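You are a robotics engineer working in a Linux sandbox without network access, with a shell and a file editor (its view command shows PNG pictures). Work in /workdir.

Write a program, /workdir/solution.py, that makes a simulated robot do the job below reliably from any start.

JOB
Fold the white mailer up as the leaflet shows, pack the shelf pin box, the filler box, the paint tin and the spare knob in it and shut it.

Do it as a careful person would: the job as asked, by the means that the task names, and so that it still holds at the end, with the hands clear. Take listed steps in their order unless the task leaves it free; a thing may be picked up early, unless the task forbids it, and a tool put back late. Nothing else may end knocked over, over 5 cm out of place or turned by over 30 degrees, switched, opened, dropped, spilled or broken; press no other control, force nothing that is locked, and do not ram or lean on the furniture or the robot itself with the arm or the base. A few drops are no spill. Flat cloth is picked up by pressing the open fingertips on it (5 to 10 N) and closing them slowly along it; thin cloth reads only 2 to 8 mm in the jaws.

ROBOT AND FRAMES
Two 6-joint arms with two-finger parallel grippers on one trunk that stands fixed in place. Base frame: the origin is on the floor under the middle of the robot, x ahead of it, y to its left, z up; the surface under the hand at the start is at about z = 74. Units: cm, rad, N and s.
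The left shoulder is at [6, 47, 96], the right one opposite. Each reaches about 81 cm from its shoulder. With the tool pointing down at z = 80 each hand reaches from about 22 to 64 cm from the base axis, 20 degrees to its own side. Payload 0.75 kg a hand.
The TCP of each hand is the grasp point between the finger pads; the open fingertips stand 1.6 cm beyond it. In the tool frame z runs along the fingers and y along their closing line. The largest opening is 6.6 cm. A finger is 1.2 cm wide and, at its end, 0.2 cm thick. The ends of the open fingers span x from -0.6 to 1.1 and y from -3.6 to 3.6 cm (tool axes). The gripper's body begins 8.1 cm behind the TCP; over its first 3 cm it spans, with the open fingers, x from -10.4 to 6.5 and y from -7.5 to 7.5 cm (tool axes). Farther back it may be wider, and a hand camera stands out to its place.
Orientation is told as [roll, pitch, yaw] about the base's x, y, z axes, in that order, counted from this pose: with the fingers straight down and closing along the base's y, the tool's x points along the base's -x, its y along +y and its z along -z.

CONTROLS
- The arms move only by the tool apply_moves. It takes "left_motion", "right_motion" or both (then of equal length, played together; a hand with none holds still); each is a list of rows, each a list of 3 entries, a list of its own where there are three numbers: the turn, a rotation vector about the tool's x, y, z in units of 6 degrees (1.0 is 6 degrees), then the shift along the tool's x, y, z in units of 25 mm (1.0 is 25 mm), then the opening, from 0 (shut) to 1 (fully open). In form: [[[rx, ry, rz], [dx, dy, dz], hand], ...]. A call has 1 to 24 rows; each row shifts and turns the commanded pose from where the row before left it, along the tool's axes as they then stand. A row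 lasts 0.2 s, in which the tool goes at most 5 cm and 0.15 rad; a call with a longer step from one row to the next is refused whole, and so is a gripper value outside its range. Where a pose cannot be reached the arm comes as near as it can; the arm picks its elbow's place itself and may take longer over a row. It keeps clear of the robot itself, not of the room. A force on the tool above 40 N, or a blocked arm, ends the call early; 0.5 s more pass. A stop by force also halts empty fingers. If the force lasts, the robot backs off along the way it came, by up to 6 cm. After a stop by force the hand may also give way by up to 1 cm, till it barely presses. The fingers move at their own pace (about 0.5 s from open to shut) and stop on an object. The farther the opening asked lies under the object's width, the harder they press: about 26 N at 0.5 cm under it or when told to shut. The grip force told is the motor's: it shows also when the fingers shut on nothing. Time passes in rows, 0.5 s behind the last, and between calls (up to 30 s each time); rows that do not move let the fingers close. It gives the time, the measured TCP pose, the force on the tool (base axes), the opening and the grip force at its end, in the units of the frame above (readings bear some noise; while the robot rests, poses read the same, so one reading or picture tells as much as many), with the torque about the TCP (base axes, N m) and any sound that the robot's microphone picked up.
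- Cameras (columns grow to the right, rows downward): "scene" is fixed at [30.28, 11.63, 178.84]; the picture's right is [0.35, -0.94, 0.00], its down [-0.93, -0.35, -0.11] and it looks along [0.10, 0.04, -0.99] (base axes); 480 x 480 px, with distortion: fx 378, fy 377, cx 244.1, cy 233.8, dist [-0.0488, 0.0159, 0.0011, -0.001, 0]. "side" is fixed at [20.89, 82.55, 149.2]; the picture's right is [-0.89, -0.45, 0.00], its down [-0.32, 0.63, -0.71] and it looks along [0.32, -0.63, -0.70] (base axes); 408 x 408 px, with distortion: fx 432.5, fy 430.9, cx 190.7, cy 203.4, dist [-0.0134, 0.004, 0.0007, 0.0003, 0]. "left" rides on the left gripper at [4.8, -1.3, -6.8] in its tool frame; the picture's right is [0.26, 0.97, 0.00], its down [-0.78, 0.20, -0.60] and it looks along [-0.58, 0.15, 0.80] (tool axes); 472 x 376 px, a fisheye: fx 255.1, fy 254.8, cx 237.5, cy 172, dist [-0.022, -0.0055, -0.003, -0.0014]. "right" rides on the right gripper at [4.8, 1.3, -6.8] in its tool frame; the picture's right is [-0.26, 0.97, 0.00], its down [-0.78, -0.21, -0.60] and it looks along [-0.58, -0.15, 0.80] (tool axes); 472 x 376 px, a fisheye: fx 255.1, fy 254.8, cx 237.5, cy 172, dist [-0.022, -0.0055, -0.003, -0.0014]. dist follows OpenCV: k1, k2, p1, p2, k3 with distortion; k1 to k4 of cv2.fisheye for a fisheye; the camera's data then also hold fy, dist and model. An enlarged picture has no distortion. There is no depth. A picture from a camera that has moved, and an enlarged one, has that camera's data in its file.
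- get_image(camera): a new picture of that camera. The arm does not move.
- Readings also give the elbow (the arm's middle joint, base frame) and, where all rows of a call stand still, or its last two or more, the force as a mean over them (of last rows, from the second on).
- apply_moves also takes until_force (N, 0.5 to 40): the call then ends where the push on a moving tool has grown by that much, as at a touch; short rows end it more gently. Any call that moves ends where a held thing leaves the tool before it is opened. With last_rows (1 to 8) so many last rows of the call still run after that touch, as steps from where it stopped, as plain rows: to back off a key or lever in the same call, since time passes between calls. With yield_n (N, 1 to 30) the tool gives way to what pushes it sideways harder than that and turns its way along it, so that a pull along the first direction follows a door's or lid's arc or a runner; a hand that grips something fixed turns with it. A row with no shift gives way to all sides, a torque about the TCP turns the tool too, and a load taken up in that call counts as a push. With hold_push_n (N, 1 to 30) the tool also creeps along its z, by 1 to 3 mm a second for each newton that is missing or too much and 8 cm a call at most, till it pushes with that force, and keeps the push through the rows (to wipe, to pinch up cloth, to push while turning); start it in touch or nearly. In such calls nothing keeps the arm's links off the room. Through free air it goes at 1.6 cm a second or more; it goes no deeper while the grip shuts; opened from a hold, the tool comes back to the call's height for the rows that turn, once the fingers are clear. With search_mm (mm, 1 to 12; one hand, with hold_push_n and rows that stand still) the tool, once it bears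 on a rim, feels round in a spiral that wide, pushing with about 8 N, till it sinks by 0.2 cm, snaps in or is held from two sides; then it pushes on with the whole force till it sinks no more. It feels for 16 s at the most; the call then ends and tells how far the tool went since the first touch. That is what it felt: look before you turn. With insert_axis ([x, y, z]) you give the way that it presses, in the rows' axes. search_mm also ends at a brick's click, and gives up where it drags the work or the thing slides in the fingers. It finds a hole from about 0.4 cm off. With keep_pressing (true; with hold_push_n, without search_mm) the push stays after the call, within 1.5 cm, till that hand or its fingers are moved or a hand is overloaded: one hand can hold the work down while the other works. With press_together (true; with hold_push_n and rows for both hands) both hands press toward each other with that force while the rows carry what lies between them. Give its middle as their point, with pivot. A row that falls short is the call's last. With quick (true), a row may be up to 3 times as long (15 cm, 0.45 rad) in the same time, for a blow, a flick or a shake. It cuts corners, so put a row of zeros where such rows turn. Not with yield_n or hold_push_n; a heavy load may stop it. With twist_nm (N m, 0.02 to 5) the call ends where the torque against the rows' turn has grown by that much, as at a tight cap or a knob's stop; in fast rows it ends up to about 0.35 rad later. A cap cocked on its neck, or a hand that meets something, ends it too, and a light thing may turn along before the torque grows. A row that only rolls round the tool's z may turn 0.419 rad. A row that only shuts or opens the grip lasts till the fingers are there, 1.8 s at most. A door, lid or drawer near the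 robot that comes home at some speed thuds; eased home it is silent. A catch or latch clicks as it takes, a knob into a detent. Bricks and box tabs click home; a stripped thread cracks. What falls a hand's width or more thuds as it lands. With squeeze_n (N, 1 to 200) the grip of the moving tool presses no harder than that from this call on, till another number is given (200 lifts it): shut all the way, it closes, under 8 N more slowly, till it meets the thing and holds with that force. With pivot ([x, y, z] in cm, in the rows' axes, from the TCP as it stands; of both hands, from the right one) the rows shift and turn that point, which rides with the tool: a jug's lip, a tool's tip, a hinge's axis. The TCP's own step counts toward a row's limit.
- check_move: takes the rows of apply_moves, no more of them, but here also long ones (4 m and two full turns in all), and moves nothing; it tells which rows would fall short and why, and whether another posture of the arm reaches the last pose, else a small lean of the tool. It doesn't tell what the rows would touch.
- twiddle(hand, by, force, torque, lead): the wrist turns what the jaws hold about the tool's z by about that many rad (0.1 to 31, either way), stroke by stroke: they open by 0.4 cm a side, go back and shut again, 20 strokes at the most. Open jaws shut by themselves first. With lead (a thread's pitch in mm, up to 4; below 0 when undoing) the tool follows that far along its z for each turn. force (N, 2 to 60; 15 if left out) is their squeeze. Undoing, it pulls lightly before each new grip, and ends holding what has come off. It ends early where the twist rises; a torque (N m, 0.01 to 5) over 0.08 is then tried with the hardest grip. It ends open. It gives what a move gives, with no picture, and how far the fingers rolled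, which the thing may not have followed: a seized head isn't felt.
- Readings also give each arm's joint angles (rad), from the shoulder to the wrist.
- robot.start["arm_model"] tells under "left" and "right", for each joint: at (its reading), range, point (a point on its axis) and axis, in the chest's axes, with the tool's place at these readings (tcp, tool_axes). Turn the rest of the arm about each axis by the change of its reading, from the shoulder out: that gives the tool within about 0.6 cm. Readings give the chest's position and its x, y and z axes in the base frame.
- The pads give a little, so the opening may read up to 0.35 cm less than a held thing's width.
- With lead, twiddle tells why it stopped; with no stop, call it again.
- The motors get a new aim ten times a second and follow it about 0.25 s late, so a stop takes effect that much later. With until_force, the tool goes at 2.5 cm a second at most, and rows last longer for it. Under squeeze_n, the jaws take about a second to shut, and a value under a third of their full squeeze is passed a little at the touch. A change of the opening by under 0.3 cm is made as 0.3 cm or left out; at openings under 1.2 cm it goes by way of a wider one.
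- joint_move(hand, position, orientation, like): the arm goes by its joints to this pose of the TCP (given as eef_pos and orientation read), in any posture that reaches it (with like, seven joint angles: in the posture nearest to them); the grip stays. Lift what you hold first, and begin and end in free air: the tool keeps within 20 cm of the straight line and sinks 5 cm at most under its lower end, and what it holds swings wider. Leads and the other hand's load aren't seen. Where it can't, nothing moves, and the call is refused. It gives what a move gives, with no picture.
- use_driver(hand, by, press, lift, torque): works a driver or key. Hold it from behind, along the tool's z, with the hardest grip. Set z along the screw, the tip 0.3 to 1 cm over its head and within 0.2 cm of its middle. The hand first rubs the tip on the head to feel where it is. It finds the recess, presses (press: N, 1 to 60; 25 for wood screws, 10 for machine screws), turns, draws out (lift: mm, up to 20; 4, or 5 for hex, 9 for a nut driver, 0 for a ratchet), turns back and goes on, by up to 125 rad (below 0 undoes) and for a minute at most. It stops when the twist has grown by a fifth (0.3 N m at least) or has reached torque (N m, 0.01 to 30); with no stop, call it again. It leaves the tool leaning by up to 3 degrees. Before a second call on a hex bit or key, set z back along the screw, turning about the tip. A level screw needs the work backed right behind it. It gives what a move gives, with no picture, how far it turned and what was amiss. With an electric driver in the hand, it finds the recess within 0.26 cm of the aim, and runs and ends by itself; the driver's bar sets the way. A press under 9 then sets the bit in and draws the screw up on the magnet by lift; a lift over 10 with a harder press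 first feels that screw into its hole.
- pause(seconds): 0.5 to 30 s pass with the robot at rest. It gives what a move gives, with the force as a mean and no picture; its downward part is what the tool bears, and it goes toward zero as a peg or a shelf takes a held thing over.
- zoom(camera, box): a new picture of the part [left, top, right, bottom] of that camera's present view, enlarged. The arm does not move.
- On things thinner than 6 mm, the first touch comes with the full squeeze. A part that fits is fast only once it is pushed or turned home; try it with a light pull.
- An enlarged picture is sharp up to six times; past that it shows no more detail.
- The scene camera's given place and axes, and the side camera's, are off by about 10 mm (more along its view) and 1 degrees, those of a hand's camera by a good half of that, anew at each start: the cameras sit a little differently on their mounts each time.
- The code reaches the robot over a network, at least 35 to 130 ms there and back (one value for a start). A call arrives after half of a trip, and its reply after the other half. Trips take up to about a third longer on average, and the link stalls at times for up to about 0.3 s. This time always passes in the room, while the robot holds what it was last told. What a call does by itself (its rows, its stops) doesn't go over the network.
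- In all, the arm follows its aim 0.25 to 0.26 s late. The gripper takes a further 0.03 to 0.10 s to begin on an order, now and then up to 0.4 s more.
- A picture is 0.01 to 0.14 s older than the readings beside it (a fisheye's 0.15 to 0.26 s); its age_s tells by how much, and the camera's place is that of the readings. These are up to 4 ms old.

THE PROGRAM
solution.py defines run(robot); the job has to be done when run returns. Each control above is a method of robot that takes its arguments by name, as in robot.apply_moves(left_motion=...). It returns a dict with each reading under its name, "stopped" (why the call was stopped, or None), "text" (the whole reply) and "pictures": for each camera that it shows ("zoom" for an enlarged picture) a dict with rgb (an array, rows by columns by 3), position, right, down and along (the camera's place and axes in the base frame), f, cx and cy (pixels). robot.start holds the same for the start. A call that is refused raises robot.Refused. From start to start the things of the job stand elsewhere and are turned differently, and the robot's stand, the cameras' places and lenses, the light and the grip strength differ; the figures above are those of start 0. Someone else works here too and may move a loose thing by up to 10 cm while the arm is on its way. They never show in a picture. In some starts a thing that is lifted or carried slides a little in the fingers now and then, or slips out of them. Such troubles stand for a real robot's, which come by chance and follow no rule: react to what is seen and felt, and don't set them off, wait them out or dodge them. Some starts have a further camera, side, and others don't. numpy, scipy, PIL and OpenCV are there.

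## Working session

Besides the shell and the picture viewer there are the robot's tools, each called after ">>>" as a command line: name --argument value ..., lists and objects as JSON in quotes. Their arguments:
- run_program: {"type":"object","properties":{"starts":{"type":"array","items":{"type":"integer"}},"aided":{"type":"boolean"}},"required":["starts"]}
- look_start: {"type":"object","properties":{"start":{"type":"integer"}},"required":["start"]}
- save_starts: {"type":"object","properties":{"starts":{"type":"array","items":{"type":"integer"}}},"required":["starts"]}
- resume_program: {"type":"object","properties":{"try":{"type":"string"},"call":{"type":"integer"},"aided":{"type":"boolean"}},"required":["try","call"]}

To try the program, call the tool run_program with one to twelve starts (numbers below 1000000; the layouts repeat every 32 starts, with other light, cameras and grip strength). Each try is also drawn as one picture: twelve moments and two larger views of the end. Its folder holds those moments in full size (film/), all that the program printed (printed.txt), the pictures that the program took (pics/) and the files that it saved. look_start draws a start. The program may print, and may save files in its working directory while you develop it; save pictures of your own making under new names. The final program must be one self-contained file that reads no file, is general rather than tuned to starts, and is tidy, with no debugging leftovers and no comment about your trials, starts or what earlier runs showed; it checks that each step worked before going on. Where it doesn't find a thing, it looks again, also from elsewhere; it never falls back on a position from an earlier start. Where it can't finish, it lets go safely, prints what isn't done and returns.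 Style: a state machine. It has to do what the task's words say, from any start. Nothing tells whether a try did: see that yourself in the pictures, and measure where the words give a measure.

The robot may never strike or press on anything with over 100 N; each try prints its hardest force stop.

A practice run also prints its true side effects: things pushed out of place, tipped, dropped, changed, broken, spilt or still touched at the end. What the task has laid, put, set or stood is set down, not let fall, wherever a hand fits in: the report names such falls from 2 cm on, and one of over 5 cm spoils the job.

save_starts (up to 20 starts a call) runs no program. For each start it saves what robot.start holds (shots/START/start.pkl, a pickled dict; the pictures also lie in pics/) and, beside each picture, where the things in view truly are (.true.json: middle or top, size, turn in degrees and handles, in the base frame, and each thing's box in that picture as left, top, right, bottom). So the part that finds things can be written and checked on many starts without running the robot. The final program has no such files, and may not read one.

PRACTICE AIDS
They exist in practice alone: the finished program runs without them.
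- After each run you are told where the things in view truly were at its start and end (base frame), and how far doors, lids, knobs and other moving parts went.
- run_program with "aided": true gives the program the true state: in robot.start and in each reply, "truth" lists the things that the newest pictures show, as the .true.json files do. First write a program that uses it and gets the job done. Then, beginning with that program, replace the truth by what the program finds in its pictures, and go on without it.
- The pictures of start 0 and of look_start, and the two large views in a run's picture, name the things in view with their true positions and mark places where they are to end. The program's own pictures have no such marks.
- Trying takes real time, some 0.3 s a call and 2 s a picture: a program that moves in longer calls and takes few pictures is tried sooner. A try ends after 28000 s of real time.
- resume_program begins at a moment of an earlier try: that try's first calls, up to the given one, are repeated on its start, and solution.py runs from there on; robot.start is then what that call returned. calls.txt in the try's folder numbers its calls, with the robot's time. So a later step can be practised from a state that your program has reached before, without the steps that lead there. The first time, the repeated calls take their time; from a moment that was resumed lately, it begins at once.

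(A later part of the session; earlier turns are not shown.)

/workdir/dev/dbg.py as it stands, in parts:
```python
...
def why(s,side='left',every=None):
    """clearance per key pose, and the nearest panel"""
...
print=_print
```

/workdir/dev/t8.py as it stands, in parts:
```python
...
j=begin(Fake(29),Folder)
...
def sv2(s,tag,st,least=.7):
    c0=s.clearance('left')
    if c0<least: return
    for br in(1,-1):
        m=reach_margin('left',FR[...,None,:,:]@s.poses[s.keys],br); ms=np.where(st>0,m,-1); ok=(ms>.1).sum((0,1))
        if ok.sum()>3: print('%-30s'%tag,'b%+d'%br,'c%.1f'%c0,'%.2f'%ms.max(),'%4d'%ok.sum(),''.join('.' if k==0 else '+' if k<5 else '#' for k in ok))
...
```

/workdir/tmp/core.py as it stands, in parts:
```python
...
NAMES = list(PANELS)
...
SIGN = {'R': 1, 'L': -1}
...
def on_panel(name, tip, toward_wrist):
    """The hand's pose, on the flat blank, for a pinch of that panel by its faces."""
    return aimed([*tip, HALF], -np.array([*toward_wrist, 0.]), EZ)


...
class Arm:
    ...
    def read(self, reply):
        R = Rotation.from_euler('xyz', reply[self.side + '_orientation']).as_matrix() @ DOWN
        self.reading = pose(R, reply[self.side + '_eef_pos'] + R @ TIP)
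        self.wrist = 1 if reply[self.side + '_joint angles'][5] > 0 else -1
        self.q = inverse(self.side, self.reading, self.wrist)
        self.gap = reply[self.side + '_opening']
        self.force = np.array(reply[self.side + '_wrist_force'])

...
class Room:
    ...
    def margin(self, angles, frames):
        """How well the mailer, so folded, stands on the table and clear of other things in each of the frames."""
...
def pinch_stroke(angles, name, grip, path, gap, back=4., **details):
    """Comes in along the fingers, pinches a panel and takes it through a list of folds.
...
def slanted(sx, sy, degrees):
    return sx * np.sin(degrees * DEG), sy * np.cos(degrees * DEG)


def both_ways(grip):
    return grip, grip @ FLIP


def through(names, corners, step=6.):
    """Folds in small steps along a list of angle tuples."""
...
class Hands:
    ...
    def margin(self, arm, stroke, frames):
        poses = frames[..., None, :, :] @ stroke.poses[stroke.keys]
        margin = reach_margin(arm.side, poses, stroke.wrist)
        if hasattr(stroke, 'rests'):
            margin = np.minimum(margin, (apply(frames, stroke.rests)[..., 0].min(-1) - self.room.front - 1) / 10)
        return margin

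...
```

```bash
cd /workdir && cat src/45_room.py src/50_plan.py src/60_hands.py
```

```text
# ---------------------------------------------------------------- the table from above

CELL = .5
GRID = np.stack(np.meshgrid(np.arange(10, 95, CELL), np.arange(-50, 90, CELL), [TABLE], indexing='ij'), -1)[:, :, 0]
TRAY = np.array([(-8.5, -10, 1), (8.5, -10, 1), (8.5, 10, 1), (-8.5, 10, 1)])
STAND_FRONT = 17.5    # nothing on the table may come nearer to the robot's stand


def cells(points):
    return (points[..., :2] - GRID[0, 0, :2]) / CELL


def opened(mask, size):
    return cv2.morphologyEx(mask.astype(np.uint8), cv2.MORPH_OPEN, disc(size)) > 0


def grown(mask, size):
    return cv2.dilate(mask.astype(np.uint8), disc(size)) > 0


class TopView:
    """A picture laid on the table's plane and sorted into wood, white card and blue tray."""

    def __init__(self, picture, camera):
        self.eye = camera[:3, 3]
        pixels = project(picture, camera, GRID)
        self.seen = ((pixels > 0) & (pixels < np.array(picture['rgb'].shape[1::-1]) - 1)).all(-1)
        self.rgb = sample(cv2.GaussianBlur(picture['rgb'].astype(np.float32), (0, 0), .7), pixels) + 4
        warmth, bright = np.log(self.rgb[..., 0] / self.rgb[..., 2]), self.rgb.mean(-1)
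        middle = self.seen & (abs(GRID[..., 0] - 50) < 15) & (abs(GRID[..., 1] - 15) < 50)
        lit = middle & (bright > .6 * np.percentile(bright[middle], 80))
        pale, warm = np.percentile(warmth[lit], [5, 75])
        level = np.median(bright[lit & (warmth > (pale + warm) / 2)])
        self.wood = self.seen & (warmth > .5 * pale + .5 * warm) & (bright > .3 * level)
        self.blue = self.seen & (warmth < pale - .25)
        self.white = self.seen & ~self.wood & ~self.blue & (bright > .68 * level)

    def cover(self, polygons):
        """The cells that polygons in the base frame hide in this view."""
        mask = np.zeros(GRID.shape[:2], np.uint8)
        for points in polygons:
            points = self.eye + (points - self.eye) * (self.eye[2] - TABLE) / np.maximum(self.eye[2] - points[:, 2:], 3)
            cv2.fillPoly(mask, [(cells(points)[:, ::-1] * 8).round().astype(np.int32)], 1, shift=3)
        return mask > 0

    def find(self, colour, polygons, near, radius, yaws):
        """The spot within the radius where a thing's silhouette fits best, and how well it fits (up to 1)."""
        evidence = (2. * colour - self.wood - self.white - self.blue).astype(np.float32)
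        allowed = np.linalg.norm(GRID[..., :2] - near[:2], axis=-1) < radius
        i, j = cells(np.asarray(near, float)).round().astype(int)
        fits = []
        for yaw in yaws:
            inside = self.cover([apply(on_table([*GRID[i, j, :2], yaw]), polygon) for polygon in polygons])
            border = grown(inside, 11) & ~inside
            kernel = (inside / inside.sum() - border / border.sum()).astype(np.float32) / 2
            score = cv2.filter2D(evidence, -1, kernel, anchor=(int(j), int(i)), borderType=cv2.BORDER_CONSTANT) * allowed
            at = np.unravel_index(score.argmax(), score.shape)
            fits.append((score[at], *GRID[at][:2], yaw))
        return np.array(max(fits)[1:]), max(fits)[0]


class Room:
    """Where the table begins and what else stands on it."""

    def __init__(self, view, spot, angles):
        mailer = grown(view.cover([apply(on_table(spot), face) for face in faces(angles)]), 9)
        known = view.seen & ~mailer & (abs(GRID[..., 1] - 20) < 45)
        wooden = (view.wood & known).sum(1) > .35 * known.sum(1)
        self.front = GRID[np.convolve(wooden, np.ones(8), 'valid').argmax(), 0, 0]
        self.tray, score = view.find(view.blue, [TRAY], (42, -14), 30, np.arange(0, 180, 5) * DEG)
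        if score < .25:
            raise Trouble('the tray is not in sight')
        low = view.cover([apply(on_table(self.tray), TRAY * [1.05, 1.05, 0])])
        tall = opened(view.white & ~mailer & ~grown(low, 5) & (GRID[..., 0] > self.front + 3), 3)
        tall = opened(cv2.morphologyEx(tall.astype(np.uint8), cv2.MORPH_CLOSE, disc(9)), 9)
        self.free = cv2.distanceTransform((~(low | tall)).astype(np.uint8), cv2.DIST_L2, 3) * CELL
        rim = np.unique((GRID[tall & grown(~tall, 3)] / 3).round(), axis=0) * [3, 3, 0]
        self.tall = np.vstack([rim + (TABLE + z) * EZ for z in range(0, 30, 4)])
        self.points = np.vstack([self.tall, GRID[::4, ::4][low[::4, ::4]] + 2.6 * EZ])

    def margin(self, angles, frames):
        """How well the mailer, so folded, stands on the table and clear of other things in each of the frames."""
        points = card(angles)
        rim = cv2.convexHull(points[:, :2].astype(np.float32))[:, 0].astype(float)
        outline = np.vstack([rim, along_lines([np.vstack([rim, rim[:1]])], 5)[0][:, :2]])
        outline = apply(frames, points[np.linalg.norm(outline[:, None] - points[:, :2], axis=-1).argmin(1)])
        stands = apply(frames, np.vstack([np.insert(PANELS['floor'].outline, 2, 0, 1), points.mean(0) * 1.5]))
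        at = np.clip(cells(outline).round().astype(int), 0, np.array(self.free.shape) - 1)
        return np.min([self.free[at[..., 0], at[..., 1]].min(-1) - 1.5, outline[..., 0].min(-1) - STAND_FRONT,
                       stands[..., 0].min(-1) - self.front - .5], 0)


# ---------------------------------------------------------------- planning

HAND_FRONT = 19.5    # no hand may come nearer to the robot's stand
ARM_RADIUS = 3.5


class Stroke:
    """A hand's way in the mailer's frame: poses, jaw gaps, the mailer's folds at each, and what the fingers may touch."""

    def __init__(self, poses, gaps, shapes, touch=(), **details):
        self.wrist = 1
        self.poses = np.array(poses)
        self.gaps = np.broadcast_to(gaps, len(poses))
        self.shapes = shapes if isinstance(shapes, list) else [shapes] * len(poses)
        self.touch = touch
        self.keys = np.unique(np.linspace(0, len(poses) - 1, 14).round().astype(int))
        self.__dict__.update(details)

    def other_wrist(self):
        twin = copy.copy(self)
        twin.wrist = -self.wrist
        return twin

    def clearance(self, side):
        """How far the hand keeps from the table and from the card that it is not meant to touch."""
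        untouched = ~np.isin(CARD_OWNER, [INDEX[name] for name in self.touch])
        least = apply(self.poses, body_corners(side))[..., 2].min()
        for k in self.keys:
            points = apply(inv(self.poses[k]), card(self.shapes[k]))
            least = min(least, body_distance(side, points).min() - HALF,
                        finger_distance(points[untouched], self.gaps[k]).min() - HALF + .5)
        return least


def stand_room(side, T):
    """How far hands at these poses keep from the robot's own stand."""
    corners = apply(T, np.vstack([body_corners(side), finger_corners(OPEN)]))
    return np.maximum(corners[..., 0] - HAND_FRONT, corners[..., 2] - 104).min(-1)


def reach_margin(side, poses, wrist):
    """How well an arm can follow poses (..., k, 4, 4) without a jump; positive if it can."""
    q = inverse(side, poses, wrist)
    margin = np.minimum(joint_room(q), stand_room(side, poses) / 20).min(-1)
    return np.where(abs(np.diff(q, axis=-2)).max((-1, -2), initial=0) < 1.2, margin, -1)


def arm_distance(side, q, points):
    elbow, wrist = elbow_and_wrist(side, q)
    return np.minimum(segment_distance(elbow, wrist, points).min(-1),
                      segment_distance(0 * elbow + SHOULDER[side], elbow, points).min(-1)) - ARM_RADIUS


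def free_distance(side, q, gap, points):
    """How far the whole arm, at each of the joint angles q, keeps from the points and the table."""
    T = forward(side, q)
    local = apply(inv(T), points)
    lowest = apply(T, np.vstack([body_corners(side), finger_corners(gap)]))[..., 2].min(-1) - TABLE
    return np.min([body_distance(side, local).min(-1), finger_distance(local, gap).min(-1),
                   arm_distance(side, q, points), lowest, stand_room(side, T) + 2.5], 0)


def route(side, start, goal, gap, points, want=2.):
    """Joint angles that lead from start to goal clear of the points; None if no way is found."""
    ends = free_distance(side, np.array([start, goal]), gap, points)
    tips = forward(side, np.array([start, goal]))

    def clear(way):
        for a, b in zip(way, way[1:]):
            q = np.linspace(a, b, int(abs(b - a) @ [25, 25, 20, 10, 10, 6]) + 2)
            near = np.linalg.norm(forward(side, q)[:, None, :3, 3] - tips[:, :3, 3], axis=-1)
            need = np.minimum(want, (ends - .15 + .15 * near).min(1)) + 3 * (abs(q[:, 4]) < STRAIGHT - .1)
            for part in (slice(2, None, 4), slice(None)):
                if len(q[part]) and (free_distance(side, q[part], gap, points) < need[part]).any():
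                    return False
        return True

    if clear([start, goal]):
        return [goal]
    rng = np.random.default_rng(0)
    ways = []
    for size in np.repeat([4, 8, 13, 20, 28], 60):
        vias = [nudged(T @ shift(z=-rng.uniform(0, size / 2)),
                       np.r_[rng.normal(0, size / 4, 2), rng.uniform(0, size), rng.normal(0, size / 100, 3)]) for T in tips]
        vias = np.array([inverse(side, T, np.sign(q[4])) for T, q in zip(vias, (start, goal))])
        ways += [np.array([start, *v, goal]) for v in (vias, vias[:1], vias[1:]) if joint_room(v).min() > -.05]
    ways.sort(key=lambda way: np.linalg.norm(np.diff(way, axis=0) * [4, 4, 3, 1, 1.5, .7], axis=1).sum())
    return next((list(way[1:]) for way in ways if clear(way)), None)


SPOTS = np.stack(np.meshgrid(np.arange(26., 59, 2), np.arange(6., 63, 2), np.arange(-180, 180, 10) * DEG, indexing='ij'), -1)
SPOT_FRAMES = on_table(SPOTS)


def spot_cell(spot):
    cell = np.round((spot - SPOTS[0, 0, 0]) / [2, 2, 10 * DEG]).astype(int)
    return (*np.clip(cell[:2], 0, np.array(SPOTS.shape[:2]) - 1), cell[2] % SPOTS.shape[2])


def spread_from(start, cost, q):
    """The least cost of dragging from the start cell to each cell, and each cell's step back."""
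    steps = [(i, j, k) for i in (-1, 0, 1) for j in (-1, 0, 1) for k in (-1, 0, 1) if i or j or k]
    prices = []
    for step in steps:
        price = cost * np.linalg.norm(step) + np.where(abs(q - np.roll(q, step, (0, 1, 2))).max(-1) < 1, 0, np.inf)
        if step[0]:
            price[0 if step[0] > 0 else -1] = np.inf
        if step[1]:
            price[:, 0 if step[1] > 0 else -1] = np.inf
        prices.append(price)
    total, back = np.full(cost.shape, np.inf), np.zeros(cost.shape + (3,), int)
    total[start], changed = 0, True
    while changed:
        changed = False
        for step, price in zip(steps, prices):
            offer = np.roll(total, step, (0, 1, 2)) + price
            better = offer < total - 1e-6
            total[better], back[better] = offer[better], step
            changed |= better.any()
    return total, back


# ---------------------------------------------------------------- hands at work on the mailer

def pinch_stroke(angles, name, grip, path, gap, back=4., **details):
    """Comes in along the fingers, pinches a panel and takes it through a list of folds.

    Where a step has a wider gap, the outer finger alone bears on the panel, and the hand may lag behind its turn.
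    """
    shapes, poses = [{**angles, **step} for step in path], []
    gaps = [step.get('gap', 2 * HALF) for step in path]
    for step, shape, wide in zip(path, shapes, gaps):
        moves, crease = placed(shape), next(iter(step), name)
        T = moves[INDEX[name]] @ grip
        lag = moves[INDEX[crease], :3, :3] @ PANELS[crease].axis * step.get('lag', 0) * DEG
        poses.append(about(T[:3, 3], -lag) @ T @ shift(y=grip[2, 1] * (wide / 2 - HALF)))
    return Stroke([poses[0] @ shift(z=-back), poses[0]] + poses, [gap, gap] + gaps,
                  [angles, angles] + shapes, (name, PANELS[name].parent), name=name, **details)


def slanted(sx, sy, degrees):
    return sx * np.sin(degrees * DEG), sy * np.cos(degrees * DEG)


def both_ways(grip):
    return grip, grip @ FLIP


def through(names, corners, step=6.):
    """Folds in small steps along a list of angle tuples."""
    corners = np.array(corners, float).reshape(-1, len(names))
    rows = [corners[0]]
    for a, b in zip(corners, corners[1:]):
        rows += list(np.linspace(a, b, int(abs(b - a).max() / step) + 2)[1:])
    return [dict(zip(names, row)) for row in rows]


class Hands:
    """Looking, reaching, pinching and dragging."""

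    def __init__(self, robot):
        self.robot = robot
        self.arms = {side: Arm(robot, side) for side in SHOULDER}
        self.left, self.right = self.arms['left'], self.arms['right']
        self.box = Tracker(self.arms)
        self.room = None
        self.skew = np.zeros(3)    # what the scene camera's places are off by

    def other(self, arm):
        return self.right if arm is self.left else self.left

    def obstacles(self, arm):
        return np.vstack([apply(self.box.frame, card(self.box.angles)), self.room.points, self.other(arm).outline()])

    def travel(self, arm, T, gap=None, wrist=None):
        """Takes the hand through free air to a pose in the base frame."""
        gap = arm.grip if gap is None else gap
        way = route(arm.side, arm.aim + arm.offset, arm.aim_for(T, wrist) + arm.offset, max(gap, arm.grip), self.obstacles(arm))
        if way is None:
            raise Trouble('no free way for the %s hand' % arm.side)
        for q in way:
            arm.cross(q - arm.offset, gap)
        if np.linalg.norm(gap_between(forward(arm.side, arm.links()), forward(arm.side, arm.aim))[:3]) > 3:
            arm.resync()
            raise Trouble('the %s hand did not arrive' % arm.side)
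        arm.learn_lag()

    def trace(self, arm, poses, gaps=None, **options):
        arm.trace(self.box.frame @ np.array(poses), gaps, **options)

    def look(self, arm):
        if not self.box.look(arm):
            raise Trouble('the mailer is not where it was expected')

    def overview(self, arm, of=(0, 0, 2)):
        """Looks at the mailer from above."""
        target = apply(self.box.frame, [of])[0]
        sight = arm.mount[:3, 3] + 26 * arm.mount[:3, 2]
        poses = np.array([pose(R, target - R @ sight) for roll in np.arange(0, 360, 20) * DEG for lean in (10, 30)
                          for R in [spin(2, roll) @ DOWN @ spin(1, lean * DEG)]])
        q = inverse(arm.side, poses)
        usable = (joint_room(q) > .05) & (free_distance(arm.side, q, OPEN, self.obstacles(arm)) > 3)
        order = np.argsort(np.linalg.norm((q - arm.aim) * [4, 4, 3, 1, 1.5, .7], axis=1))
        tried = []
        for i in order[usable[order]]:
            if len(tried) < 3 and all(np.linalg.norm(poses[i, :3, 0] - poses[j, :3, 0]) > .8 for j in tried):
                tried.append(i)
                self.travel(arm, poses[i], OPEN, 1)
                if self.box.look(arm, wide=self.box.slide[0] > 2):
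                    return
        raise Trouble('the mailer is not where it was expected')

    def park(self, arm):
        T = forward(arm.side, np.array([1.1 if arm is self.left else -1.1, -.3, 1.9, 0, 1.5, 0]))
        self.travel(arm, T, OPEN, 1)

    def survey(self, near, radius, yaws):
        """Finds the mailer and maps the table, first with the scene camera and then with the left hand's."""
        box, picture = self.box, self.robot.get_image(camera='scene')['pictures']['scene']
        view = TopView(picture, shift(*self.skew) @ camera_pose(picture))
        spot, score = view.find(view.white, faces(box.angles), near, radius, yaws)
        if score < .3:
            raise Trouble('the mailer is not in sight')
        self.room = Room(view, spot, box.angles)
        box.disturb(3, 4, spot)
        self.park(self.right)
        self.overview(self.left)
        self.skew[:2] += box.spot[:2] - spot[:2]
        self.room = Room(TopView(picture, shift(*self.skew) @ camera_pose(picture)), box.spot, box.angles)

    # choosing where the mailer has to lie for a stroke

    def margin(self, arm, stroke, frames):
        poses = frames[..., None, :, :] @ stroke.poses[stroke.keys]
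        margin = reach_margin(arm.side, poses, stroke.wrist)
        if hasattr(stroke, 'rests'):
            margin = np.minimum(margin, (apply(frames, stroke.rests)[..., 0].min(-1) - self.room.front - 1) / 10)
        return margin

    def is_free(self, arm, stroke, frame):
        q = inverse(arm.side, frame @ stroke.poses[stroke.keys], stroke.wrist)
        others = np.vstack([self.room.points, self.other(arm).outline()])
        local = apply(inv(forward(arm.side, q)), others)
        return (min(body_distance(arm.side, local).min(), finger_distance(local, OPEN).min(),
                    arm_distance(arm.side, q, others).min()) > 1.5
                and all(arm_distance(arm.side, q[i], apply(frame, card(stroke.shapes[k]))) > 1
                        for i, k in enumerate(stroke.keys)))

    def possible_here(self, arm, strokes, least):
        margins = [self.margin(arm, stroke, self.box.frame) for stroke in strokes]
        order = np.argsort([-min(m, .4) - .15 * (stroke.wrist == arm.wrist) for m, stroke in zip(margins, strokes)])
        return [strokes[i] for i in order if margins[i] > least and self.is_free(arm, strokes[i], self.box.frame)]

    def choose(self, arm, strokes, room=.5):
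        """The best stroke that the arm can make, after dragging the mailer round if need be."""
        strokes = [stroke for stroke in strokes if stroke.clearance(arm.side) > room]
        if not strokes:
            raise Trouble('the hand does not fit in')
        strokes += [stroke.other_wrist() for stroke in strokes]
        for least in (.08, .02, .02, 0):
            for stroke in self.possible_here(arm, strokes, least):
                return stroke
            margins = np.array([self.margin(arm, stroke, SPOT_FRAMES) for stroke in strokes])
            self.bring(margins.max(0), lambda cell: any(
                margins[i][cell] > .1 and self.is_free(arm, stroke, SPOT_FRAMES[cell]) for i, stroke in enumerate(strokes)))
        raise Trouble('no place is found for the mailer')

    def handles(self):
        """The best pinches by which the mailer can be dragged from where it lies."""
        angles, options = self.box.angles, []
        if angles['front'] > 19:
            options += [('front', (x, -8.8), (0, -1), max(angles['front'], 50)) for x in (-2.4, 2.4)]
        for wall, sy in (('front', -1), ('back', 1)):
            for n, sx in SIGN.items():
                ear = wall + ' ear ' + n
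                if angles['front'] < 70 and max(angles[ear], angles[wall]) > 19:
                    options += [(ear, (sx * 11.3, sy * 8.5), slanted(sx, sy, slant), max(angles[ear], 52 * (angles[wall] < 30)))
                                for slant in (90, 60, 40)]
        strokes = [pinch_stroke(angles, name, grip, [{name: angle}], 5.8 if angle > angles[name] + 10 else 4)
                   for name, tip, toward, angle in options for grip in both_ways(on_panel(name, tip, toward))]
        strokes = [stroke for stroke in strokes if stroke.clearance('left') > .8]
        return self.possible_here(self.left, strokes + [stroke.other_wrist() for stroke in strokes], -.05)[:5]

    def bring(self, worth, allowed):
        """Drags the mailer to a spot with a high worth, or as near to one as a single grip allows."""
        arm, start = self.left, spot_cell(self.box.spot)
        stands = self.room.margin(self.box.angles, SPOT_FRAMES)
        price = 1 + 2 * np.clip(1.5 - stands, 0, 9) ** 2
        penalty = np.where((worth > .1) & (stands > 0), 60 * np.clip(.35 - worth, 0, 1) + 2 * price, np.inf)
        plans = []
        for handle in self.handles():
            usable = (self.margin(arm, handle, SPOT_FRAMES) > .03) & (stands > min(-.5, stands[start] - 1))
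            held = inverse(arm.side, SPOT_FRAMES @ handle.poses[1], handle.wrist)
            plans.append((handle, *spread_from(start, np.where(usable, price, np.inf), held)))
        if not plans:
            raise Trouble('the mailer offers no grip')
        totals = np.array([total + penalty for _, total, _ in plans])
        for k in np.argsort(totals, axis=None)[:300]:
            i, *cell = np.unravel_index(k, totals.shape)
            if np.isfinite(totals.flat[k]) and allowed(tuple(cell)):
                return self.drag(plans[i][0], plans[i][2], tuple(cell), start)
        goals = SPOTS[np.isfinite(penalty)]
        if not len(goals):
            raise Trouble('no place is found for the mailer')
        far = abs(wrap(SPOTS[0, 0, :, 2, None] - goals[:, 2])).min(1)
        totals = np.array([total + 200 * far + 2 * price for _, total, _ in plans])
        i, *cell = np.unravel_index(totals.argmin(), totals.shape)
        self.drag(plans[i][0], plans[i][2], tuple(cell), start)

    def drag(self, handle, back, cell, start):
        arm, spots = self.left, []
        while cell != start:
            spots.insert(0, SPOTS[cell])
            i, j, k = np.subtract(cell, back[cell])
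            cell = (i, j, k % SPOTS.shape[2])
        if not spots:
            raise Trouble('the mailer cannot be brought into reach')
        self.pinch(arm, handle)
        spots = np.array([self.box.spot] + spots)
        spots[:, 2] = np.unwrap(spots[:, 2])
        for _ in range(2):
            spots[1:-1] = (spots[:-2] + 2 * spots[1:-1] + spots[2:]) / 4
        held = inv(self.box.frame) @ arm.aimed_pose()
        try:
            arm.trace(shift(z=self.box.x[3] + .1) @ on_table(spots[1:]) @ held, speed=2.2)
        finally:
            now = arm.pose() @ inv(held)
            self.box.disturb(1, 3, [now[0, 3], now[1, 3], np.arctan2(now[1, 0], now[0, 0])])
        self.let_go(arm, handle.gaps[0])
        self.box.expect({handle.name: max(self.box.angles[handle.name], sprung_back(handle.shapes[-1][handle.name]))}, 4)
        self.look(arm)

    # pinching

    def reach(self, arm, stroke):
        """Goes to where a stroke begins and takes a close look there."""
        self.travel(arm, self.box.frame @ stroke.poses[0], stroke.gaps[0], stroke.wrist)
        self.box.disturb(.3, 1)
        self.look(arm)

    def pinch(self, arm, stroke):
        self.reach(arm, stroke)
        self.trace(arm, stroke.poses[:2], speed=1.3)
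        arm.jaws(0, 26, 6)
        self.box.disturb(.5, 3)
        if not .08 < arm.gap < .9:
            raise Trouble('the card is not between the fingers')

    def carry_out(self, arm, stroke, part, **options):
        self.trace(arm, stroke.poses[part], np.where(stroke.gaps[part] > .31, stroke.gaps[part], 0), **options)

    def let_go(self, arm, gap, back=4.):
        arm.push, arm.leaning = 0., False
        arm.jaws(gap)
        arm.line(arm.aimed_pose() @ shift(z=-back))

    def back_off(self, arm):
        """Lets go of whatever the hand has and draws it up."""
        arm.push, arm.leaning = 0., False
        arm.command, arm.aim = arm.reading, arm.links()
        for step in (lambda: arm.jaws(min(OPEN, arm.gap + 2.5)), arm.resync,
                     lambda: arm.line(shift(z=2) @ arm.aimed_pose() @ shift(z=-5))):
            try:
                step()
            except (Trouble, self.robot.Refused) as trouble:
                print('While backing off:', trouble)
```

```bash
cd /workdir && cat src/70_fold.py dev/hook.py dev/e2.py dev/b.sh dev/fake.py dev/dbg.py dev/t11.py dev/ed.py
```

```text
# ---------------------------------------------------------------- folding

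class Folder(Hands):

    def pry_strokes(self, name, length, places):
        """One fingertip presses behind a crease while the other lifts the panel's edge off the table."""
        panel, strokes, leans = PANELS[name], [], (0, 0, 10, 20, 30, 40)
        for place in places:
            heel = np.where(panel.out, panel.crease - (OPEN - length) * .68 * panel.out, [place, place, 2 * HALF + .07])
            flat = about(heel, -2.8 * DEG * panel.axis) @ aimed(heel + panel.out * OPEN / 2, -EZ, panel.out)
            shapes = [{**self.box.angles, name: lean} for lean in leans]
            for T in both_ways(flat):
                poses = [shift(z=3 * (k == 0)) @ about(heel, panel.axis * lean * DEG) @ T for k, lean in enumerate(leans)]
                strokes.append(Stroke(poses, OPEN, shapes, (name, panel.parent), name=name, rests=[heel, heel + 7 * panel.out]))
        return strokes

    def land(self, arm, T, out):
        """Sets the fingertips down with a firm push, again until they stand where they should."""
        for _ in range(3):
            self.trace(arm, [shift(z=1.2) @ T], push=0)
            self.trace(arm, [T], push=7, speed=.3)
            arm.follow([arm.aim], push=np.clip(arm.push + .6 * (20 - arm.force[2]), 0, 12))
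            servo = wrap(arm.links() - arm.aim)
            self.look(arm)
            miss = gap_between(T, self.box.hand(arm))
            print('    miss out %.2f along %.2f z %.2f tilt %.1f F %s push %.0f' % (miss[:3] @ out, miss[:3] @ np.cross(out, EZ), miss[2], miss[3:] @ np.cross(out, EZ) / DEG, arm.force.round(), arm.push))
            if -.35 < miss[:3] @ out < .85 and np.linalg.norm(miss[:2]) < 1.1 and miss[2] < .17:
                return
            arm.bias += .3 * servo

    def pry(self, stroke):
        arm, panel, box = self.left, PANELS[stroke.name], self.box
        before = box.angles[stroke.name]
        self.reach(arm, stroke)
        self.land(arm, stroke.poses[1], panel.out)
        arm.leaning = True
        arm.jaws(2.6, 12, 5)
        T = arm.aimed_pose()
        heel = apply(T, [[0, -arm.gap / 2 * np.sign(stroke.poses[1, :3, 1] @ panel.out), 0]])[0]
        axis = box.frame[:3, :3] @ panel.axis
        arm.trace([shift(z=.15 * np.sin(a)) @ about(heel, axis * a) @ T for a in np.r_[2, np.linspace(6, 38, 7)] * DEG])
        arm.wait(2)
        self.note('lifted', snap=False)
        arm.push, arm.leaning = 0., False
        T = arm.aimed_pose()
        arm.trace([shift(z=z) @ T for z in (.5, 1, 1.5)] + [shift(z=3) @ T @ shift(z=-2)], [2.6, 2.6, OPEN, OPEN])
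        box.disturb(1, 4)
        box.expect({stroke.name: max(before + 6, 12)}, 9)
        self.look(arm)

    def bend_strokes(self, name, grips, names, there, back, rest, gap):
        """Pinches a panel, takes creases through the angles there and eases them back to where they will rest."""
        there, back = through(names, there), through(names, there[-1:] + back)
        return [pinch_stroke(self.box.angles, name, way, there + back, gap, peak=2 + len(there), rest=dict(zip(names, rest)))
                for grip in grips for way in both_ways(grip)]

    def bend(self, stroke, push=6):
        arm, box = self.left, self.box
        self.pinch(arm, stroke)
        self.note('pinched')
        shut = 2 + (stroke.gaps[2:stroke.peak] < .31).sum()
        self.carry_out(arm, stroke, slice(2, shut), push=push)
        if shut < stroke.peak:
            self.note('handover')
            self.carry_out(arm, stroke, slice(shut, stroke.peak), speed=.6)
        arm.wait(5)
        self.note('peak')
        self.carry_out(arm, stroke, slice(stroke.peak, None), push=push / 2)
        self.note('eased')
        self.let_go(arm, stroke.gaps[0])
        box.disturb(1, 5)
        box.expect(stroke.rest, 8)
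        self.look(arm)

    def wall_strokes(self, wall, n):
        """Stands a wall up by its raised ear: first half way, then well past upright, with the ear flattened."""
        ear, sx, sy = wall + ' ear ' + n, SIGN[n], PANELS[wall].out[1]
        now, raised = self.box.angles[wall], self.box.angles[ear]
        if now < 30:
            grips = [on_panel(ear, (sx * 11.3, sy * 8.5), slanted(sx, sy, slant)) for slant in (60, 70)]
            return self.bend_strokes(ear, grips, [wall, ear], [(now, 52), (now + 10, 54), (70, 54)], [(38, 40)], (41, 31), 5.8)
        there = [(now, raised, 0, .3), (max(now, 80), 15, 0, .3), (95, 7, 0, .3), (131, 2, 0, .3),
                 (137, 2, 14, 1.4), (153, 1, 45, 2.2)]
        grips = [on_panel(ear, (sx * 10.8, sy * 9.4), slanted(sx, sy, 49))]
        return self.bend_strokes(ear, grips, [wall, ear, 'lag', 'gap'], there, [(125, 3, 15, 2.2), (85, 15, 0, 2.2)], (88, 25), 4)


# ======== dev hook
import pickle, os
np.set_printoptions(precision=2,suppress=True,linewidth=200)
TN={'front':'front wall','back':'back wall','lid':'lid','tuck':'tuck flap'}
for s_,w_ in(('L','left'),('R','right')):
    TN.update({'front ear '+s_:w_+' front ear','back ear '+s_:w_+' back ear','wing '+s_:w_+' lid wing','outer '+s_:w_+' outer wall','top '+s_:w_+' wall top','inner '+s_:w_+' inner wall'})
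SN={k:''.join(w[0] for w in k.split()) if ' ' in k else k[0].upper() for k in TN}
_print=print; LOG=open('log.txt','w')
def print(*a,**k): _print(*a,**k,file=LOG,flush=True)
class Spy:
    def __init__(s,r):
        s.r=r; s.start=r.start; s.Refused=r.Refused; s.truth={}; s.fresh=set(); s.t=0; s.n=0; s.fake=getattr(r,'fake',0) is True; s.take(r.start)
        if 'left_eef_pos' not in s.start: s.start=s.pause(seconds=.5)
    def take(s,r):
        s.t=r.get('time',s.t)
        if r.get('truth'): s.fresh={t['name'] for t in r['truth']}
        for t in r.get('truth',[]): s.truth[t['name']]=t
        if 'short' in r.get('text',''): print('  TEXT',r['text'][:300])
        if 'sound' in r: print('  SOUND',r['sound'])
        return r
    def __getattr__(s,k):
        def f(**a): s.n+=1; return s.take(getattr(s.r,k)(**a))
        return f
    def angles(s): return {k:s.truth['white mailer '+v]['now'] for k,v in TN.items() if 'white mailer '+v in s.truth}
    def spot(s): t=s.truth['white mailer']; return np.array([*t['centre'][:2],t['yaw']*DEG])
    def say(s):
        if 'white mailer' not in s.truth: return ''
        t=s.truth['white mailer']
        return 'TRUE %s %.0f%s '%(t['centre'],t['yaw'],' tilt %d'%t['tilt'] if t['tilt'] else '')+' '.join('%s=%.0f%s'%(SN[k],v,'' if 'white mailer '+TN[k] in s.fresh else '?') for k,v in s.angles().items() if abs(v)>1.5)
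IMS=[]
def keep(im,tag=''):
    im=cv2.resize(np.ascontiguousarray(im[...,::-1]),(400,int(400*im.shape[0]/im.shape[1])),interpolation=cv2.INTER_AREA); im=np.vstack([im,np.zeros((400-im.shape[0],400,3),np.uint8)])
    cv2.putText(im,'%d %s'%(len(IMS),tag),(3,14),0,.5,(0,0,255),1); IMS.append(im); k=(len(IMS)-1)//16; L=IMS[16*k:]
    cv2.imwrite('m%s.png'%(k or ''),np.vstack([np.hstack((L+[L[0]*0]*3)[i:i+4]) for i in range(0,len(L),4)]))
def drawn(P,f):
    im=P['rgb'].copy()
    for u,g in zip(f['pixels'],f['good']) if f else (): cv2.circle(im,tuple(int(v+.5) for v in u),1,(0,200,0) if g>.2 else (255,0,0),-1)
    return im
OPT=dict(looks=False,snap=True,say=True)
_fit,_look=Tracker.fit,Tracker.look
def fit_(s,arm,P):
    a,f=_fit(s,arm,P); s.last=(P,f); return a,f
def look_(s,arm,wide=False):
    r=arm.robot
    if r.fake: s.slide=np.zeros(3); s.angles={k:(r.r.pried if v==12 else v) for k,v in s.angles.items()}; return True
    ok=_look(s,arm,wide); P,f=s.last
    if OPT['looks'] or not ok: keep(drawn(P,f),'look %d'%r.n)
    if OPT['say'] or not ok: print('  look%d %s %.2f/%d est %s %.0f'%(r.n,'' if ok else 'FAIL',f['share'] if f else 0,f['good'].sum() if f else 0,s.x[:2].round(1),wrap(s.x[2])/DEG),' '.join('%s=%.0f'%(SN[k],v) for k,v in s.angles.items() if abs(v)>1.5),r.say())
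    return ok
Tracker.fit,Tracker.look=fit_,look_
def note(s,tag,cam='side',half=60,arm=None,at=(0,0,3),snap=True):
    r=s.robot; arm=arm or s.left
    if r.fake: return
    if OPT['snap'] and snap:
        P=r.start['pictures'].get(cam) if 'pictures' in r.start else None
        P=s.cams.get(cam) or s.cams['scene']; cam=cam if cam in s.cams else 'scene'
        u,v=np.clip(project(P,camera_pose(P),(arm.pose()[:3,3]*.6+apply(s.box.frame,[at])[0]*.4)[None])[0],half,P['rgb'].shape[0]-half)
        keep(r.zoom(camera=cam,box=[int(x) for x in(u-half,v-half,u+half,v+half)])['pictures']['zoom']['rgb'],tag)
    else: r.get_image(camera=arm.side)
    print('  %s@%d gap %.2f Fz %.0f'%(tag,r.n,arm.gap,arm.force[2]),r.say())
Hands.note=note
_drag=Hands.drag
def drag_(s,handle,back,cell,start):
    print('drag by',handle.name,'to',SPOTS[cell]/[1,1,DEG]); _drag(s,handle,back,cell,start)
Hands.drag=drag_
def begin(robot,cls):
    r=Spy(robot); j=cls(r)
    for a in j.arms.values():
        a.resync()
        if a.gap<6.4: a.jaws(OPEN)
        a.mount=find_mount(a.picture(),a.side,a.gap)
    j.cams={}
    for c in('side','scene'):
        try: j.cams[c]=r.get_image(camera=c)['pictures'][c]
        except r.Refused: pass
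    j.box.expect({k:v for k,v in r.angles().items() if v>1.5},2); print('begin',r.say())
    if r.fake: j.box.x[:3]=r.spot(); P=j.cams['scene']; v=TopView(P,camera_pose(P)); flat=dict.fromkeys(NAMES[1:],0.); j.room=Room(v,v.find(v.white,faces(flat),np.array([46,28]),32,np.arange(-180,180,5)*DEG)[0],flat); j.park(j.right); j.overview(j.left)
    else: j.survey(np.array([46,28]),32,np.arange(-180,180,5)*DEG)
    return j
def walls(j):
    A=lambda k:j.box.angles[k]
    for wall in('front','back'):
        for k in range(9):
            if A(wall)>83: break
            n=max('LR',key=lambda n:A(wall+' ear '+n)); ear=wall+' ear '+n
            try:
                if A(ear)<20 and A(wall)<30:
                    S=[s for m in(n if A(ear)>3 else 'LR') for s in j.pry_strokes(wall+' ear '+m,5.05,(7.8*PANELS[wall].out[1],))]
                    s=j.choose(j.left,S); print('pry',s.name); j.pry(s)
                else: s=j.choose(j.left,j.wall_strokes(wall,n)); print('bend',ear,s.wrist); j.bend(s)
            except Trouble as t:
                print('TROUBLE',t); j.note('trouble'); j.back_off(j.left); j.box.disturb(3,10); j.box.expect({wall:A(wall),ear:A(ear)},25); j.overview(j.left)
        else: raise SystemExit('wall failed')
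def run(robot):
    j=begin(robot,Folder); walls(j); OPT['looks']=True; j.overview(j.left)
# usage: b.sh EXP START [lines]
cd /workdir; cat src/[1-8]*.py > tmp/core.py; cat tmp/core.py dev/hook.py dev/$1.py > solution.py; python dev/fake.py $2 2>&1 | tail -8; tail -${3:-12} tmp/log.txt
"""kinematic stand-in, only to catch python errors before a real try"""
import sys,pickle,json,runpy,os,numpy as np
sys.path.insert(0,'/workdir/dev')
import lib0 as L
class Fake:
    class Refused(Exception): pass
    fake=True; pried=22
    def __init__(s,n):
        s.start=pickle.load(open(f'/workdir/shots/{n}/start.pkl','rb')); T={}
        for c in ('scene','side','left','right'):
            for t in json.load(open(f'/workdir/shots/{n}/pics/000_{c}.true.json'))['things']: T[t['name']]=t
        for t in T.values():
            if 'now' in t: t['now']=json.loads(os.environ.get('NOW','{}')).get(t['name'][13:],0)
            if t['name']=='white mailer' and 'AT' in os.environ: a=json.loads(os.environ['AT']); t['centre']=a[:2]+[74.1]; t['yaw']=a[2]
        s.start['truth']=list(T.values()); s.st=dict(s.start); s.st['pictures']={}
        s.p={h:np.array(s.start[h+'_eef_pos']) for h in('left','right')}; s.R={h:L.rpy(s.start[h+'_orientation']) for h in s.p}; s.n=0
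    def out(s):
        s.n+=1
        for h in s.p:
            s.st[h+'_eef_pos']=list(s.p[h]); s.st[h+'_orientation']=list(L.to_rpy(s.R[h])); q=L.ik(h,s.p[h],s.R[h])
            if q is None: print('FAKE unreachable',h,s.p[h])
            elif s.st[h+'_joint angles'][5]>0 and (q[4]>2.19 or q[4]<.08 or abs(q[3])>3.05 or abs(q[5])>3.05 or q[2]>3.1): print('FAKE limit',h,q)
        return dict(s.st)
    def apply_moves(s,**k):
        for h in s.p:
            rows=k.get(h+'_motion') or []
            assert len(rows)<=24
            for r,d,g in rows:
                assert np.linalg.norm(d)<=2 and np.linalg.norm(r)*6*L.D<=.15 and 0<=g<=1,(r,d,g)
                s.p[h]=s.p[h]+s.R[h]@d*2.5; s.R[h]=s.R[h]@L.rv(np.array(r)*6*L.D); s.st[h+'_opening']=max(.2,g*6.59); s.st['time']+=.2
        return s.out()
    def joint_move(s,hand,position,orientation,like=None): s.st[hand+'_joint angles']=like; s.p[hand]=np.array(position); s.R[hand]=L.rpy(orientation); return s.out()
    def check_move(s,**k): return {"text":"ok","stopped":None}
    def pause(s,seconds): return s.out()
    def get_image(s,camera): return {'pictures':{camera:s.start['pictures'][camera]},'stopped':None}
    def zoom(s,camera,box): return {'pictures':{'zoom':s.start['pictures'][camera]},'stopped':None}
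os.chdir('/workdir/tmp'); f=Fake(int(sys.argv[1])); runpy.run_path('/workdir/solution.py')['run'](f); print('FAKE ok',f.n,'calls',f.st['time'])
import sys,runpy,os,pickle
sys.argv=['x','29']
src=open('/workdir/dev/fake.py').read().rsplit('os.chdir',1)[0]; exec(src)
exec(open('/workdir/tmp/core.py').read()); exec(open('/workdir/dev/hook.py').read())
os.chdir('/workdir/tmp')
def survey(j,S,arm=None,tag=''):
    arm=arm or j.left; st=j.room.margin(j.box.angles,SPOT_FRAMES)
    for s in S:
        m=j.margin(arm,s,SPOT_FRAMES); ms=np.where(st>0,m,-1); c=np.unravel_index(ms.argmax(),m.shape)
        ok=(ms>.1).sum((0,1))
        print(tag,getattr(s,'name',''),'clr %.1f'%s.clearance(arm.side),'best %.2f'%ms.max(),SPOTS[c]/[1,1,DEG],'n',ok.sum(),'yaws',''.join('.' if k==0 else '+' if k<20 else '#' for k in ok))
    return S
def why(s,side='left',every=None):
    """clearance per key pose, and the nearest panel"""
    out=[]
    for k in (s.keys if every is None else range(0,len(s.poses),every)):
        pts=apply(inv(s.poses[k]),card(s.shapes[k])); un=~np.isin(CARD_OWNER,[INDEX[n] for n in s.touch])
        b=body_distance(side,pts)-HALF; f=np.where(un,finger_distance(pts,s.gaps[k])-HALF+.5,9); t=apply(s.poses[k],body_corners(side))[:,2].min()
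        v,w=min((t,'table'),(b.min(),'b:'+SN.get(NAMES[CARD_OWNER[b.argmin()]],'floor')),(f.min(),'f:'+SN.get(NAMES[CARD_OWNER[f.argmin()]],'floor')))
        out.append('%d:%.1f%s'%(k,v,w))
    return ' '.join(out)
print=_print
__name__='x'
exec(open('/workdir/dev/t8.py').read())
for wall,sy in(('back',1),):
  for n in 'R':
    ear=wall+' ear '+n; sx=SIGN[n]
    for tip in((11.2,9.3),(11.8,9.0)):
     for lam in(28,32,36,40):
      for top in(143,):
        j.box.angles={**dict.fromkeys(NAMES[1:],0.),'front':86,'front ear L':20,wall:38,ear:31}; st=j.room.margin(j.box.angles,FR)
        path=through((wall,ear),[(48,12),(65,5),(92,3),(top,1)])
        for f,g in enumerate(both_ways(on_panel(ear,(sx*tip[0],sy*tip[1]),slanted(sx,sy,lam)))):
            s=pinch_stroke(j.box.angles,ear,g,path,5.8)
            if f==0: w=why(s).split(); print(tip,lam,w[1],w[2],w[7],w[-2],w[-1])
            sv2(s,'%s %s l%d top%d f%d'%(wall,n,lam,top,f),st,-.6)
def sub(f,a,b,c=1):
    f='/workdir/'+f; s=open(f).read(); assert a in s,(f,a); open(f,'w').write(s.replace(a,b,c))
def cut(f,a,b,new):
    f='/workdir/'+f; s=open(f).read(); i=s.index(a); j=s.index(b,i) if b else len(s); open(f,'w').write(s[:i]+new+s[j:])
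K,M,V,A,R,P,H,F,HK='src/10_kin.py src/20_model.py src/30_vision.py src/40_arm.py src/45_room.py src/50_plan.py src/60_hands.py src/70_fold.py dev/hook.py'.split()
```

View /workdir/start0/pics/000_scene.png

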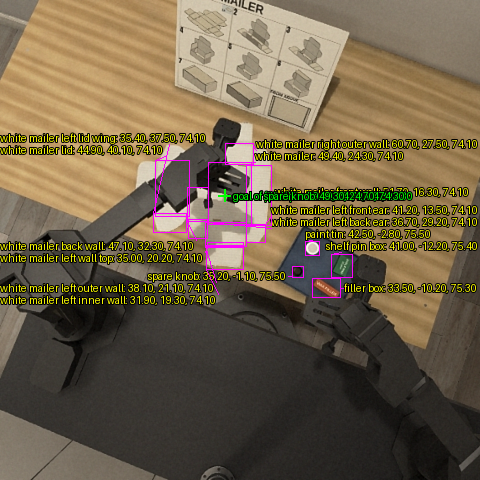

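```bash
cd /workdir && cat dev/t8.py && cat src/[1-8]*.py > tmp/core.py && time python dev/t11.py 2>&1 | cut -c1-170 | head -50
```

```text
exec(open('/workdir/dev/dbg.py').read())
j=begin(Fake(29),Folder)
SP=SPOTS[::2,::2]; FR=on_table(SP)
def sv2(s,tag,st,least=.7):
    c0=s.clearance('left')
    if c0<least: return
    for br in(1,-1):
        m=reach_margin('left',FR[...,None,:,:]@s.poses[s.keys],br); ms=np.where(st>0,m,-1); ok=(ms>.1).sum((0,1))
        if ok.sum()>3: print('%-30s'%tag,'b%+d'%br,'c%.1f'%c0,'%.2f'%ms.max(),'%4d'%ok.sum(),''.join('.' if k==0 else '+' if k<5 else '#' for k in ok))
print(' '*50+'-180     -90      0        90')
if __name__=='__main__':
  for wall,sy,opts in(('back',1,[((10.8,9.4),l,t) for l in(42,47,52) for t in(125,130,135)]),('front',-1,[((10,9.3),l,147) for l in(0,10,20)])):
   for n in 'R':
    ear=wall+' ear '+n; sx=SIGN[n]
    for tip,lam,top in opts:
        j.box.angles={**dict.fromkeys(NAMES[1:],0.),'front':88,'front ear R':25,wall:39,ear:31}; st=j.room.margin(j.box.angles,FR)
        path=through((wall,ear),[(39+9*(sy<0),31),(65,22),(92,8),(123,3),(top,2)])
        for f,g in enumerate(both_ways(on_panel(ear,(sx*tip[0],sy*tip[1]),slanted(sx,sy,lam)))):
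            sv2(pinch_stroke(j.box.angles,ear,g,path,4),'%s %s l%d top%d f%d'%(wall,n,lam,top,f),st,.3)
begin TRUE [46.4, 25.6, 74.1] -66 
                                                  -180     -90      0        90
(11.2, 9.3) 28 1:0.7b:T 3:-0.3b:T 10:-0.3b:T 18:-0.3b:T 19:-0.3b:T
back R l28 top143 f1           b+1 c-0.1 0.18   12 .....+.+#++.........................
(11.2, 9.3) 32 1:1.1f:wR 3:0.4f:wR 10:0.5b:T 18:0.5b:T 19:0.4f:feR
back R l32 top143 f1           b+1 c-0.1 0.18   25 .....+.##++...............+.++......
(11.2, 9.3) 36 1:1.3f:wR 3:0.5f:wR 10:0.9f:wR 18:1.0f:wR 19:0.5table
back R l36 top143 f0           b-1 c0.5 0.19    7 .....+++............................
back R l36 top143 f1           b+1 c-0.1 0.19   37 .....+.###+...............+++++.....
(11.2, 9.3) 40 1:1.6f:wR 3:1.0f:wR 10:1.1f:wR 18:1.2f:wR 19:0.2table
back R l40 top143 f0           b-1 c0.2 0.26   18 ..+..#+++....................++.....
back R l40 top143 f1           b+1 c-0.3 0.23   42 .....++###+...............+++++.....
(11.8, 9.0) 28 1:1.0b:T 3:0.1b:T 10:0.1b:T 18:0.1b:T 19:0.1b:T
back R l28 top143 f1           b+1 c-0.1 0.18   12 .....+.+#++.........................
(11.8, 9.0) 32 1:1.4f:wR 3:0.7f:wR 10:0.9f:wR 18:1.1f:wR 19:0.6table
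back R l32 top143 f0           b-1 c0.6 0.14    4 .....+++............................
back R l32 top143 f1           b+1 c-0.1 0.18   28 .....+.##++...............++++......
(11.8, 9.0) 36 1:1.8f:wR 3:1.2f:wR 10:1.3f:wR 18:1.4f:wR 19:0.3table
back R l36 top143 f0           b-1 c0.3 0.19    9 .....#++.....................+......
back R l36 top143 f1           b+1 c-0.1 0.20   37 .....++###+...............+++++.....
(11.8, 9.0) 40 1:2.2f:wR 3:1.7f:wR 10:1.7f:wR 18:1.2table 19:-0.0table
back R l40 top143 f0           b-1 c-0.0 0.25   22 +.+..#+++....................+++....
back R l40 top143 f1           b+1 c-0.4 0.25   42 .....++###+...............+++++.....
real	0m5.924s
user	0m4.745s
sys	0m0.793s
```

```bash
cd /workdir && cat > dev/t12.py <<'EOF'
__name__='x'
exec(open('/workdir/dev/t8.py').read())
base={**dict.fromkeys(NAMES[1:],0.),'front':86,'back':82}
for n in 'R':
  sx=SIGN[n]; ear='back ear '+n
  for tip in((11.6,9.2),(12.0,8.6)):
    for lam in(40,46,52,58):
      for a0,top in((5,135),(55,138)):
        j.box.angles={**base,ear:a0}; st=j.room.margin(j.box.angles,FR)
        path=through((ear,'back'),[(a0+5,82),(top,84)])
        for f,g in enumerate(both_ways(on_panel(ear,(sx*tip[0],tip[1]),slanted(sx,1,lam)))):
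            s=pinch_stroke(j.box.angles,ear,g,path,3)
            if f==0 and a0==5: w=why(s).split(); print(tip,lam,' '.join(w[1::2]))
            sv2(s,'%s l%d %d-%d f%d'%(ear,lam,a0,top,f),st,-.3)
  ear='front ear '+n
  for lam in(0,15):
        j.box.angles={**base,'back ear R':80,'back ear L':80,ear:10}; st=j.room.margin(j.box.angles,FR)
        path=through((ear,'front'),[(10,86),(142,88)])
        for f,g in enumerate(both_ways(on_panel(ear,(sx*11.9,-9.2),slanted(sx,-1,lam)))):
            s=pinch_stroke(j.box.angles,ear,g,path,3)
            w=why(s).split(); print(lam,f,' '.join(w[1::2]))
            sv2(s,'%s l%d f%d'%(ear,lam,f),st,-.3)
EOF
python dev/t12.py 2>&1 | cut -c1-170
```

```text
begin TRUE [46.4, 25.6, 74.1] -66 
                                                  -180     -90      0        90
(11.6, 9.2) 40 2:1.4f:wR 5:1.8f:wR 9:2.5b:T 12:2.2b:T 16:1.7b:T 19:1.0b:T 23:0.3b:L
back ear R l40 5-135 f1        b+1 c0.5 0.53  295 .....................+###########+..
back ear R l40 55-138 f0       b+1 c0.0 0.30  152 ###+...+........+++####+++.....#####
back ear R l40 55-138 f0       b-1 c0.0 0.12   15 ++++.............................+++
back ear R l40 55-138 f1       b+1 c0.0 0.58  543 ###+............+++#################
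back ear R l40 55-138 f1       b-1 c0.0 0.13   13 ++++.............................+++
(11.6, 9.2) 46 2:2.1f:wR 5:2.5f:wR 9:3.5f:wR 12:2.2b:feR 16:1.5b:F 19:0.9b:F 23:0.6b:L
back ear R l46 5-135 f0        b-1 c0.5 0.14   17 ..+++++.+...........................
back ear R l46 55-138 f0       b+1 c0.0 0.33  144 ####+..........+++####++++.....+####
back ear R l46 55-138 f0       b-1 c0.0 0.19   37 #+#++...........+................++#
(11.6, 9.2) 52 2:2.8f:wR 5:3.1f:wR 9:3.6b:feR 12:1.5b:feR 16:1.0b:F 19:0.3b:F 23:-0.1b:F
(11.6, 9.2) 58 2:3.1table 5:3.4b:iR 9:3.3b:feR 12:0.8b:feR 16:0.5b:F 19:0.0b:F 23:-0.8b:F
(12.0, 8.6) 40 2:2.0f:wR 5:2.3b:wR 9:2.9b:T 12:2.6b:feR 16:2.0b:F 19:1.3b:T 23:0.5b:T
back ear R l40 5-135 f1        b+1 c0.1 0.51  284 ......................###########+..
back ear R l40 55-138 f0       b+1 c0.0 0.30  143 ###+............+++####+++.....#####
back ear R l40 55-138 f0       b-1 c0.0 0.12   13 ++++.............................+++
back ear R l40 55-138 f1       b+1 c0.0 0.59  518 ###+............+++#################
back ear R l40 55-138 f1       b-1 c0.0 0.13   12 ++++.............................+++
(12.0, 8.6) 46 2:2.8b:wR 5:3.1b:wR 9:3.6f:oR 12:2.0b:feR 16:1.4b:F 19:0.7b:F 23:-0.1b:F
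back ear R l46 5-135 f0        b-1 c-0.1 0.14   33 ..+#++#+##+.........................
back ear R l46 55-138 f0       b+1 c-0.0 0.32  132 ####+..........++++#++++++.....+####
back ear R l46 55-138 f0       b-1 c-0.0 0.20   43 #+##+....+......++...............++#
(12.0, 8.6) 52 2:3.2f:oR 5:3.3f:oR 9:3.5f:feR 12:1.4b:feR 16:0.9b:F 19:0.2b:F 23:-0.6b:F
(12.0, 8.6) 58 2:2.5table 5:2.9b:iR 9:2.9f:feR 12:0.8b:feR 16:0.6b:F 19:0.0b:F 23:-0.8b:F
0 0 2:4.2f:oR 6:3.8b:wR 10:2.3b:wR 13:0.7b:wR 17:-0.4b:L 21:0.2b:T 25:2.9b:L
0 1 2:4.2f:oR 6:4.3f:oR 10:3.5f:beR 13:3.0f:beR 17:3.0f:beR 21:4.0f:beR 25:4.0b:wR
front ear R l0 f1              b+1 c3.0 0.60  865 ####+..........+####################
15 0 2:4.1f:oR 6:2.3b:wR 10:1.7b:wR 13:-1.3b:wR 17:-1.5b:L 21:-1.4b:L 25:0.8b:L
15 1 2:4.1f:oR 6:3.0b:wR 10:1.7b:wR 13:0.9b:wR 17:1.1b:L 21:2.4b:L 25:2.4b:L
front ear R l15 f1             b+1 c0.8 0.39  546 ++++............+++#################
```

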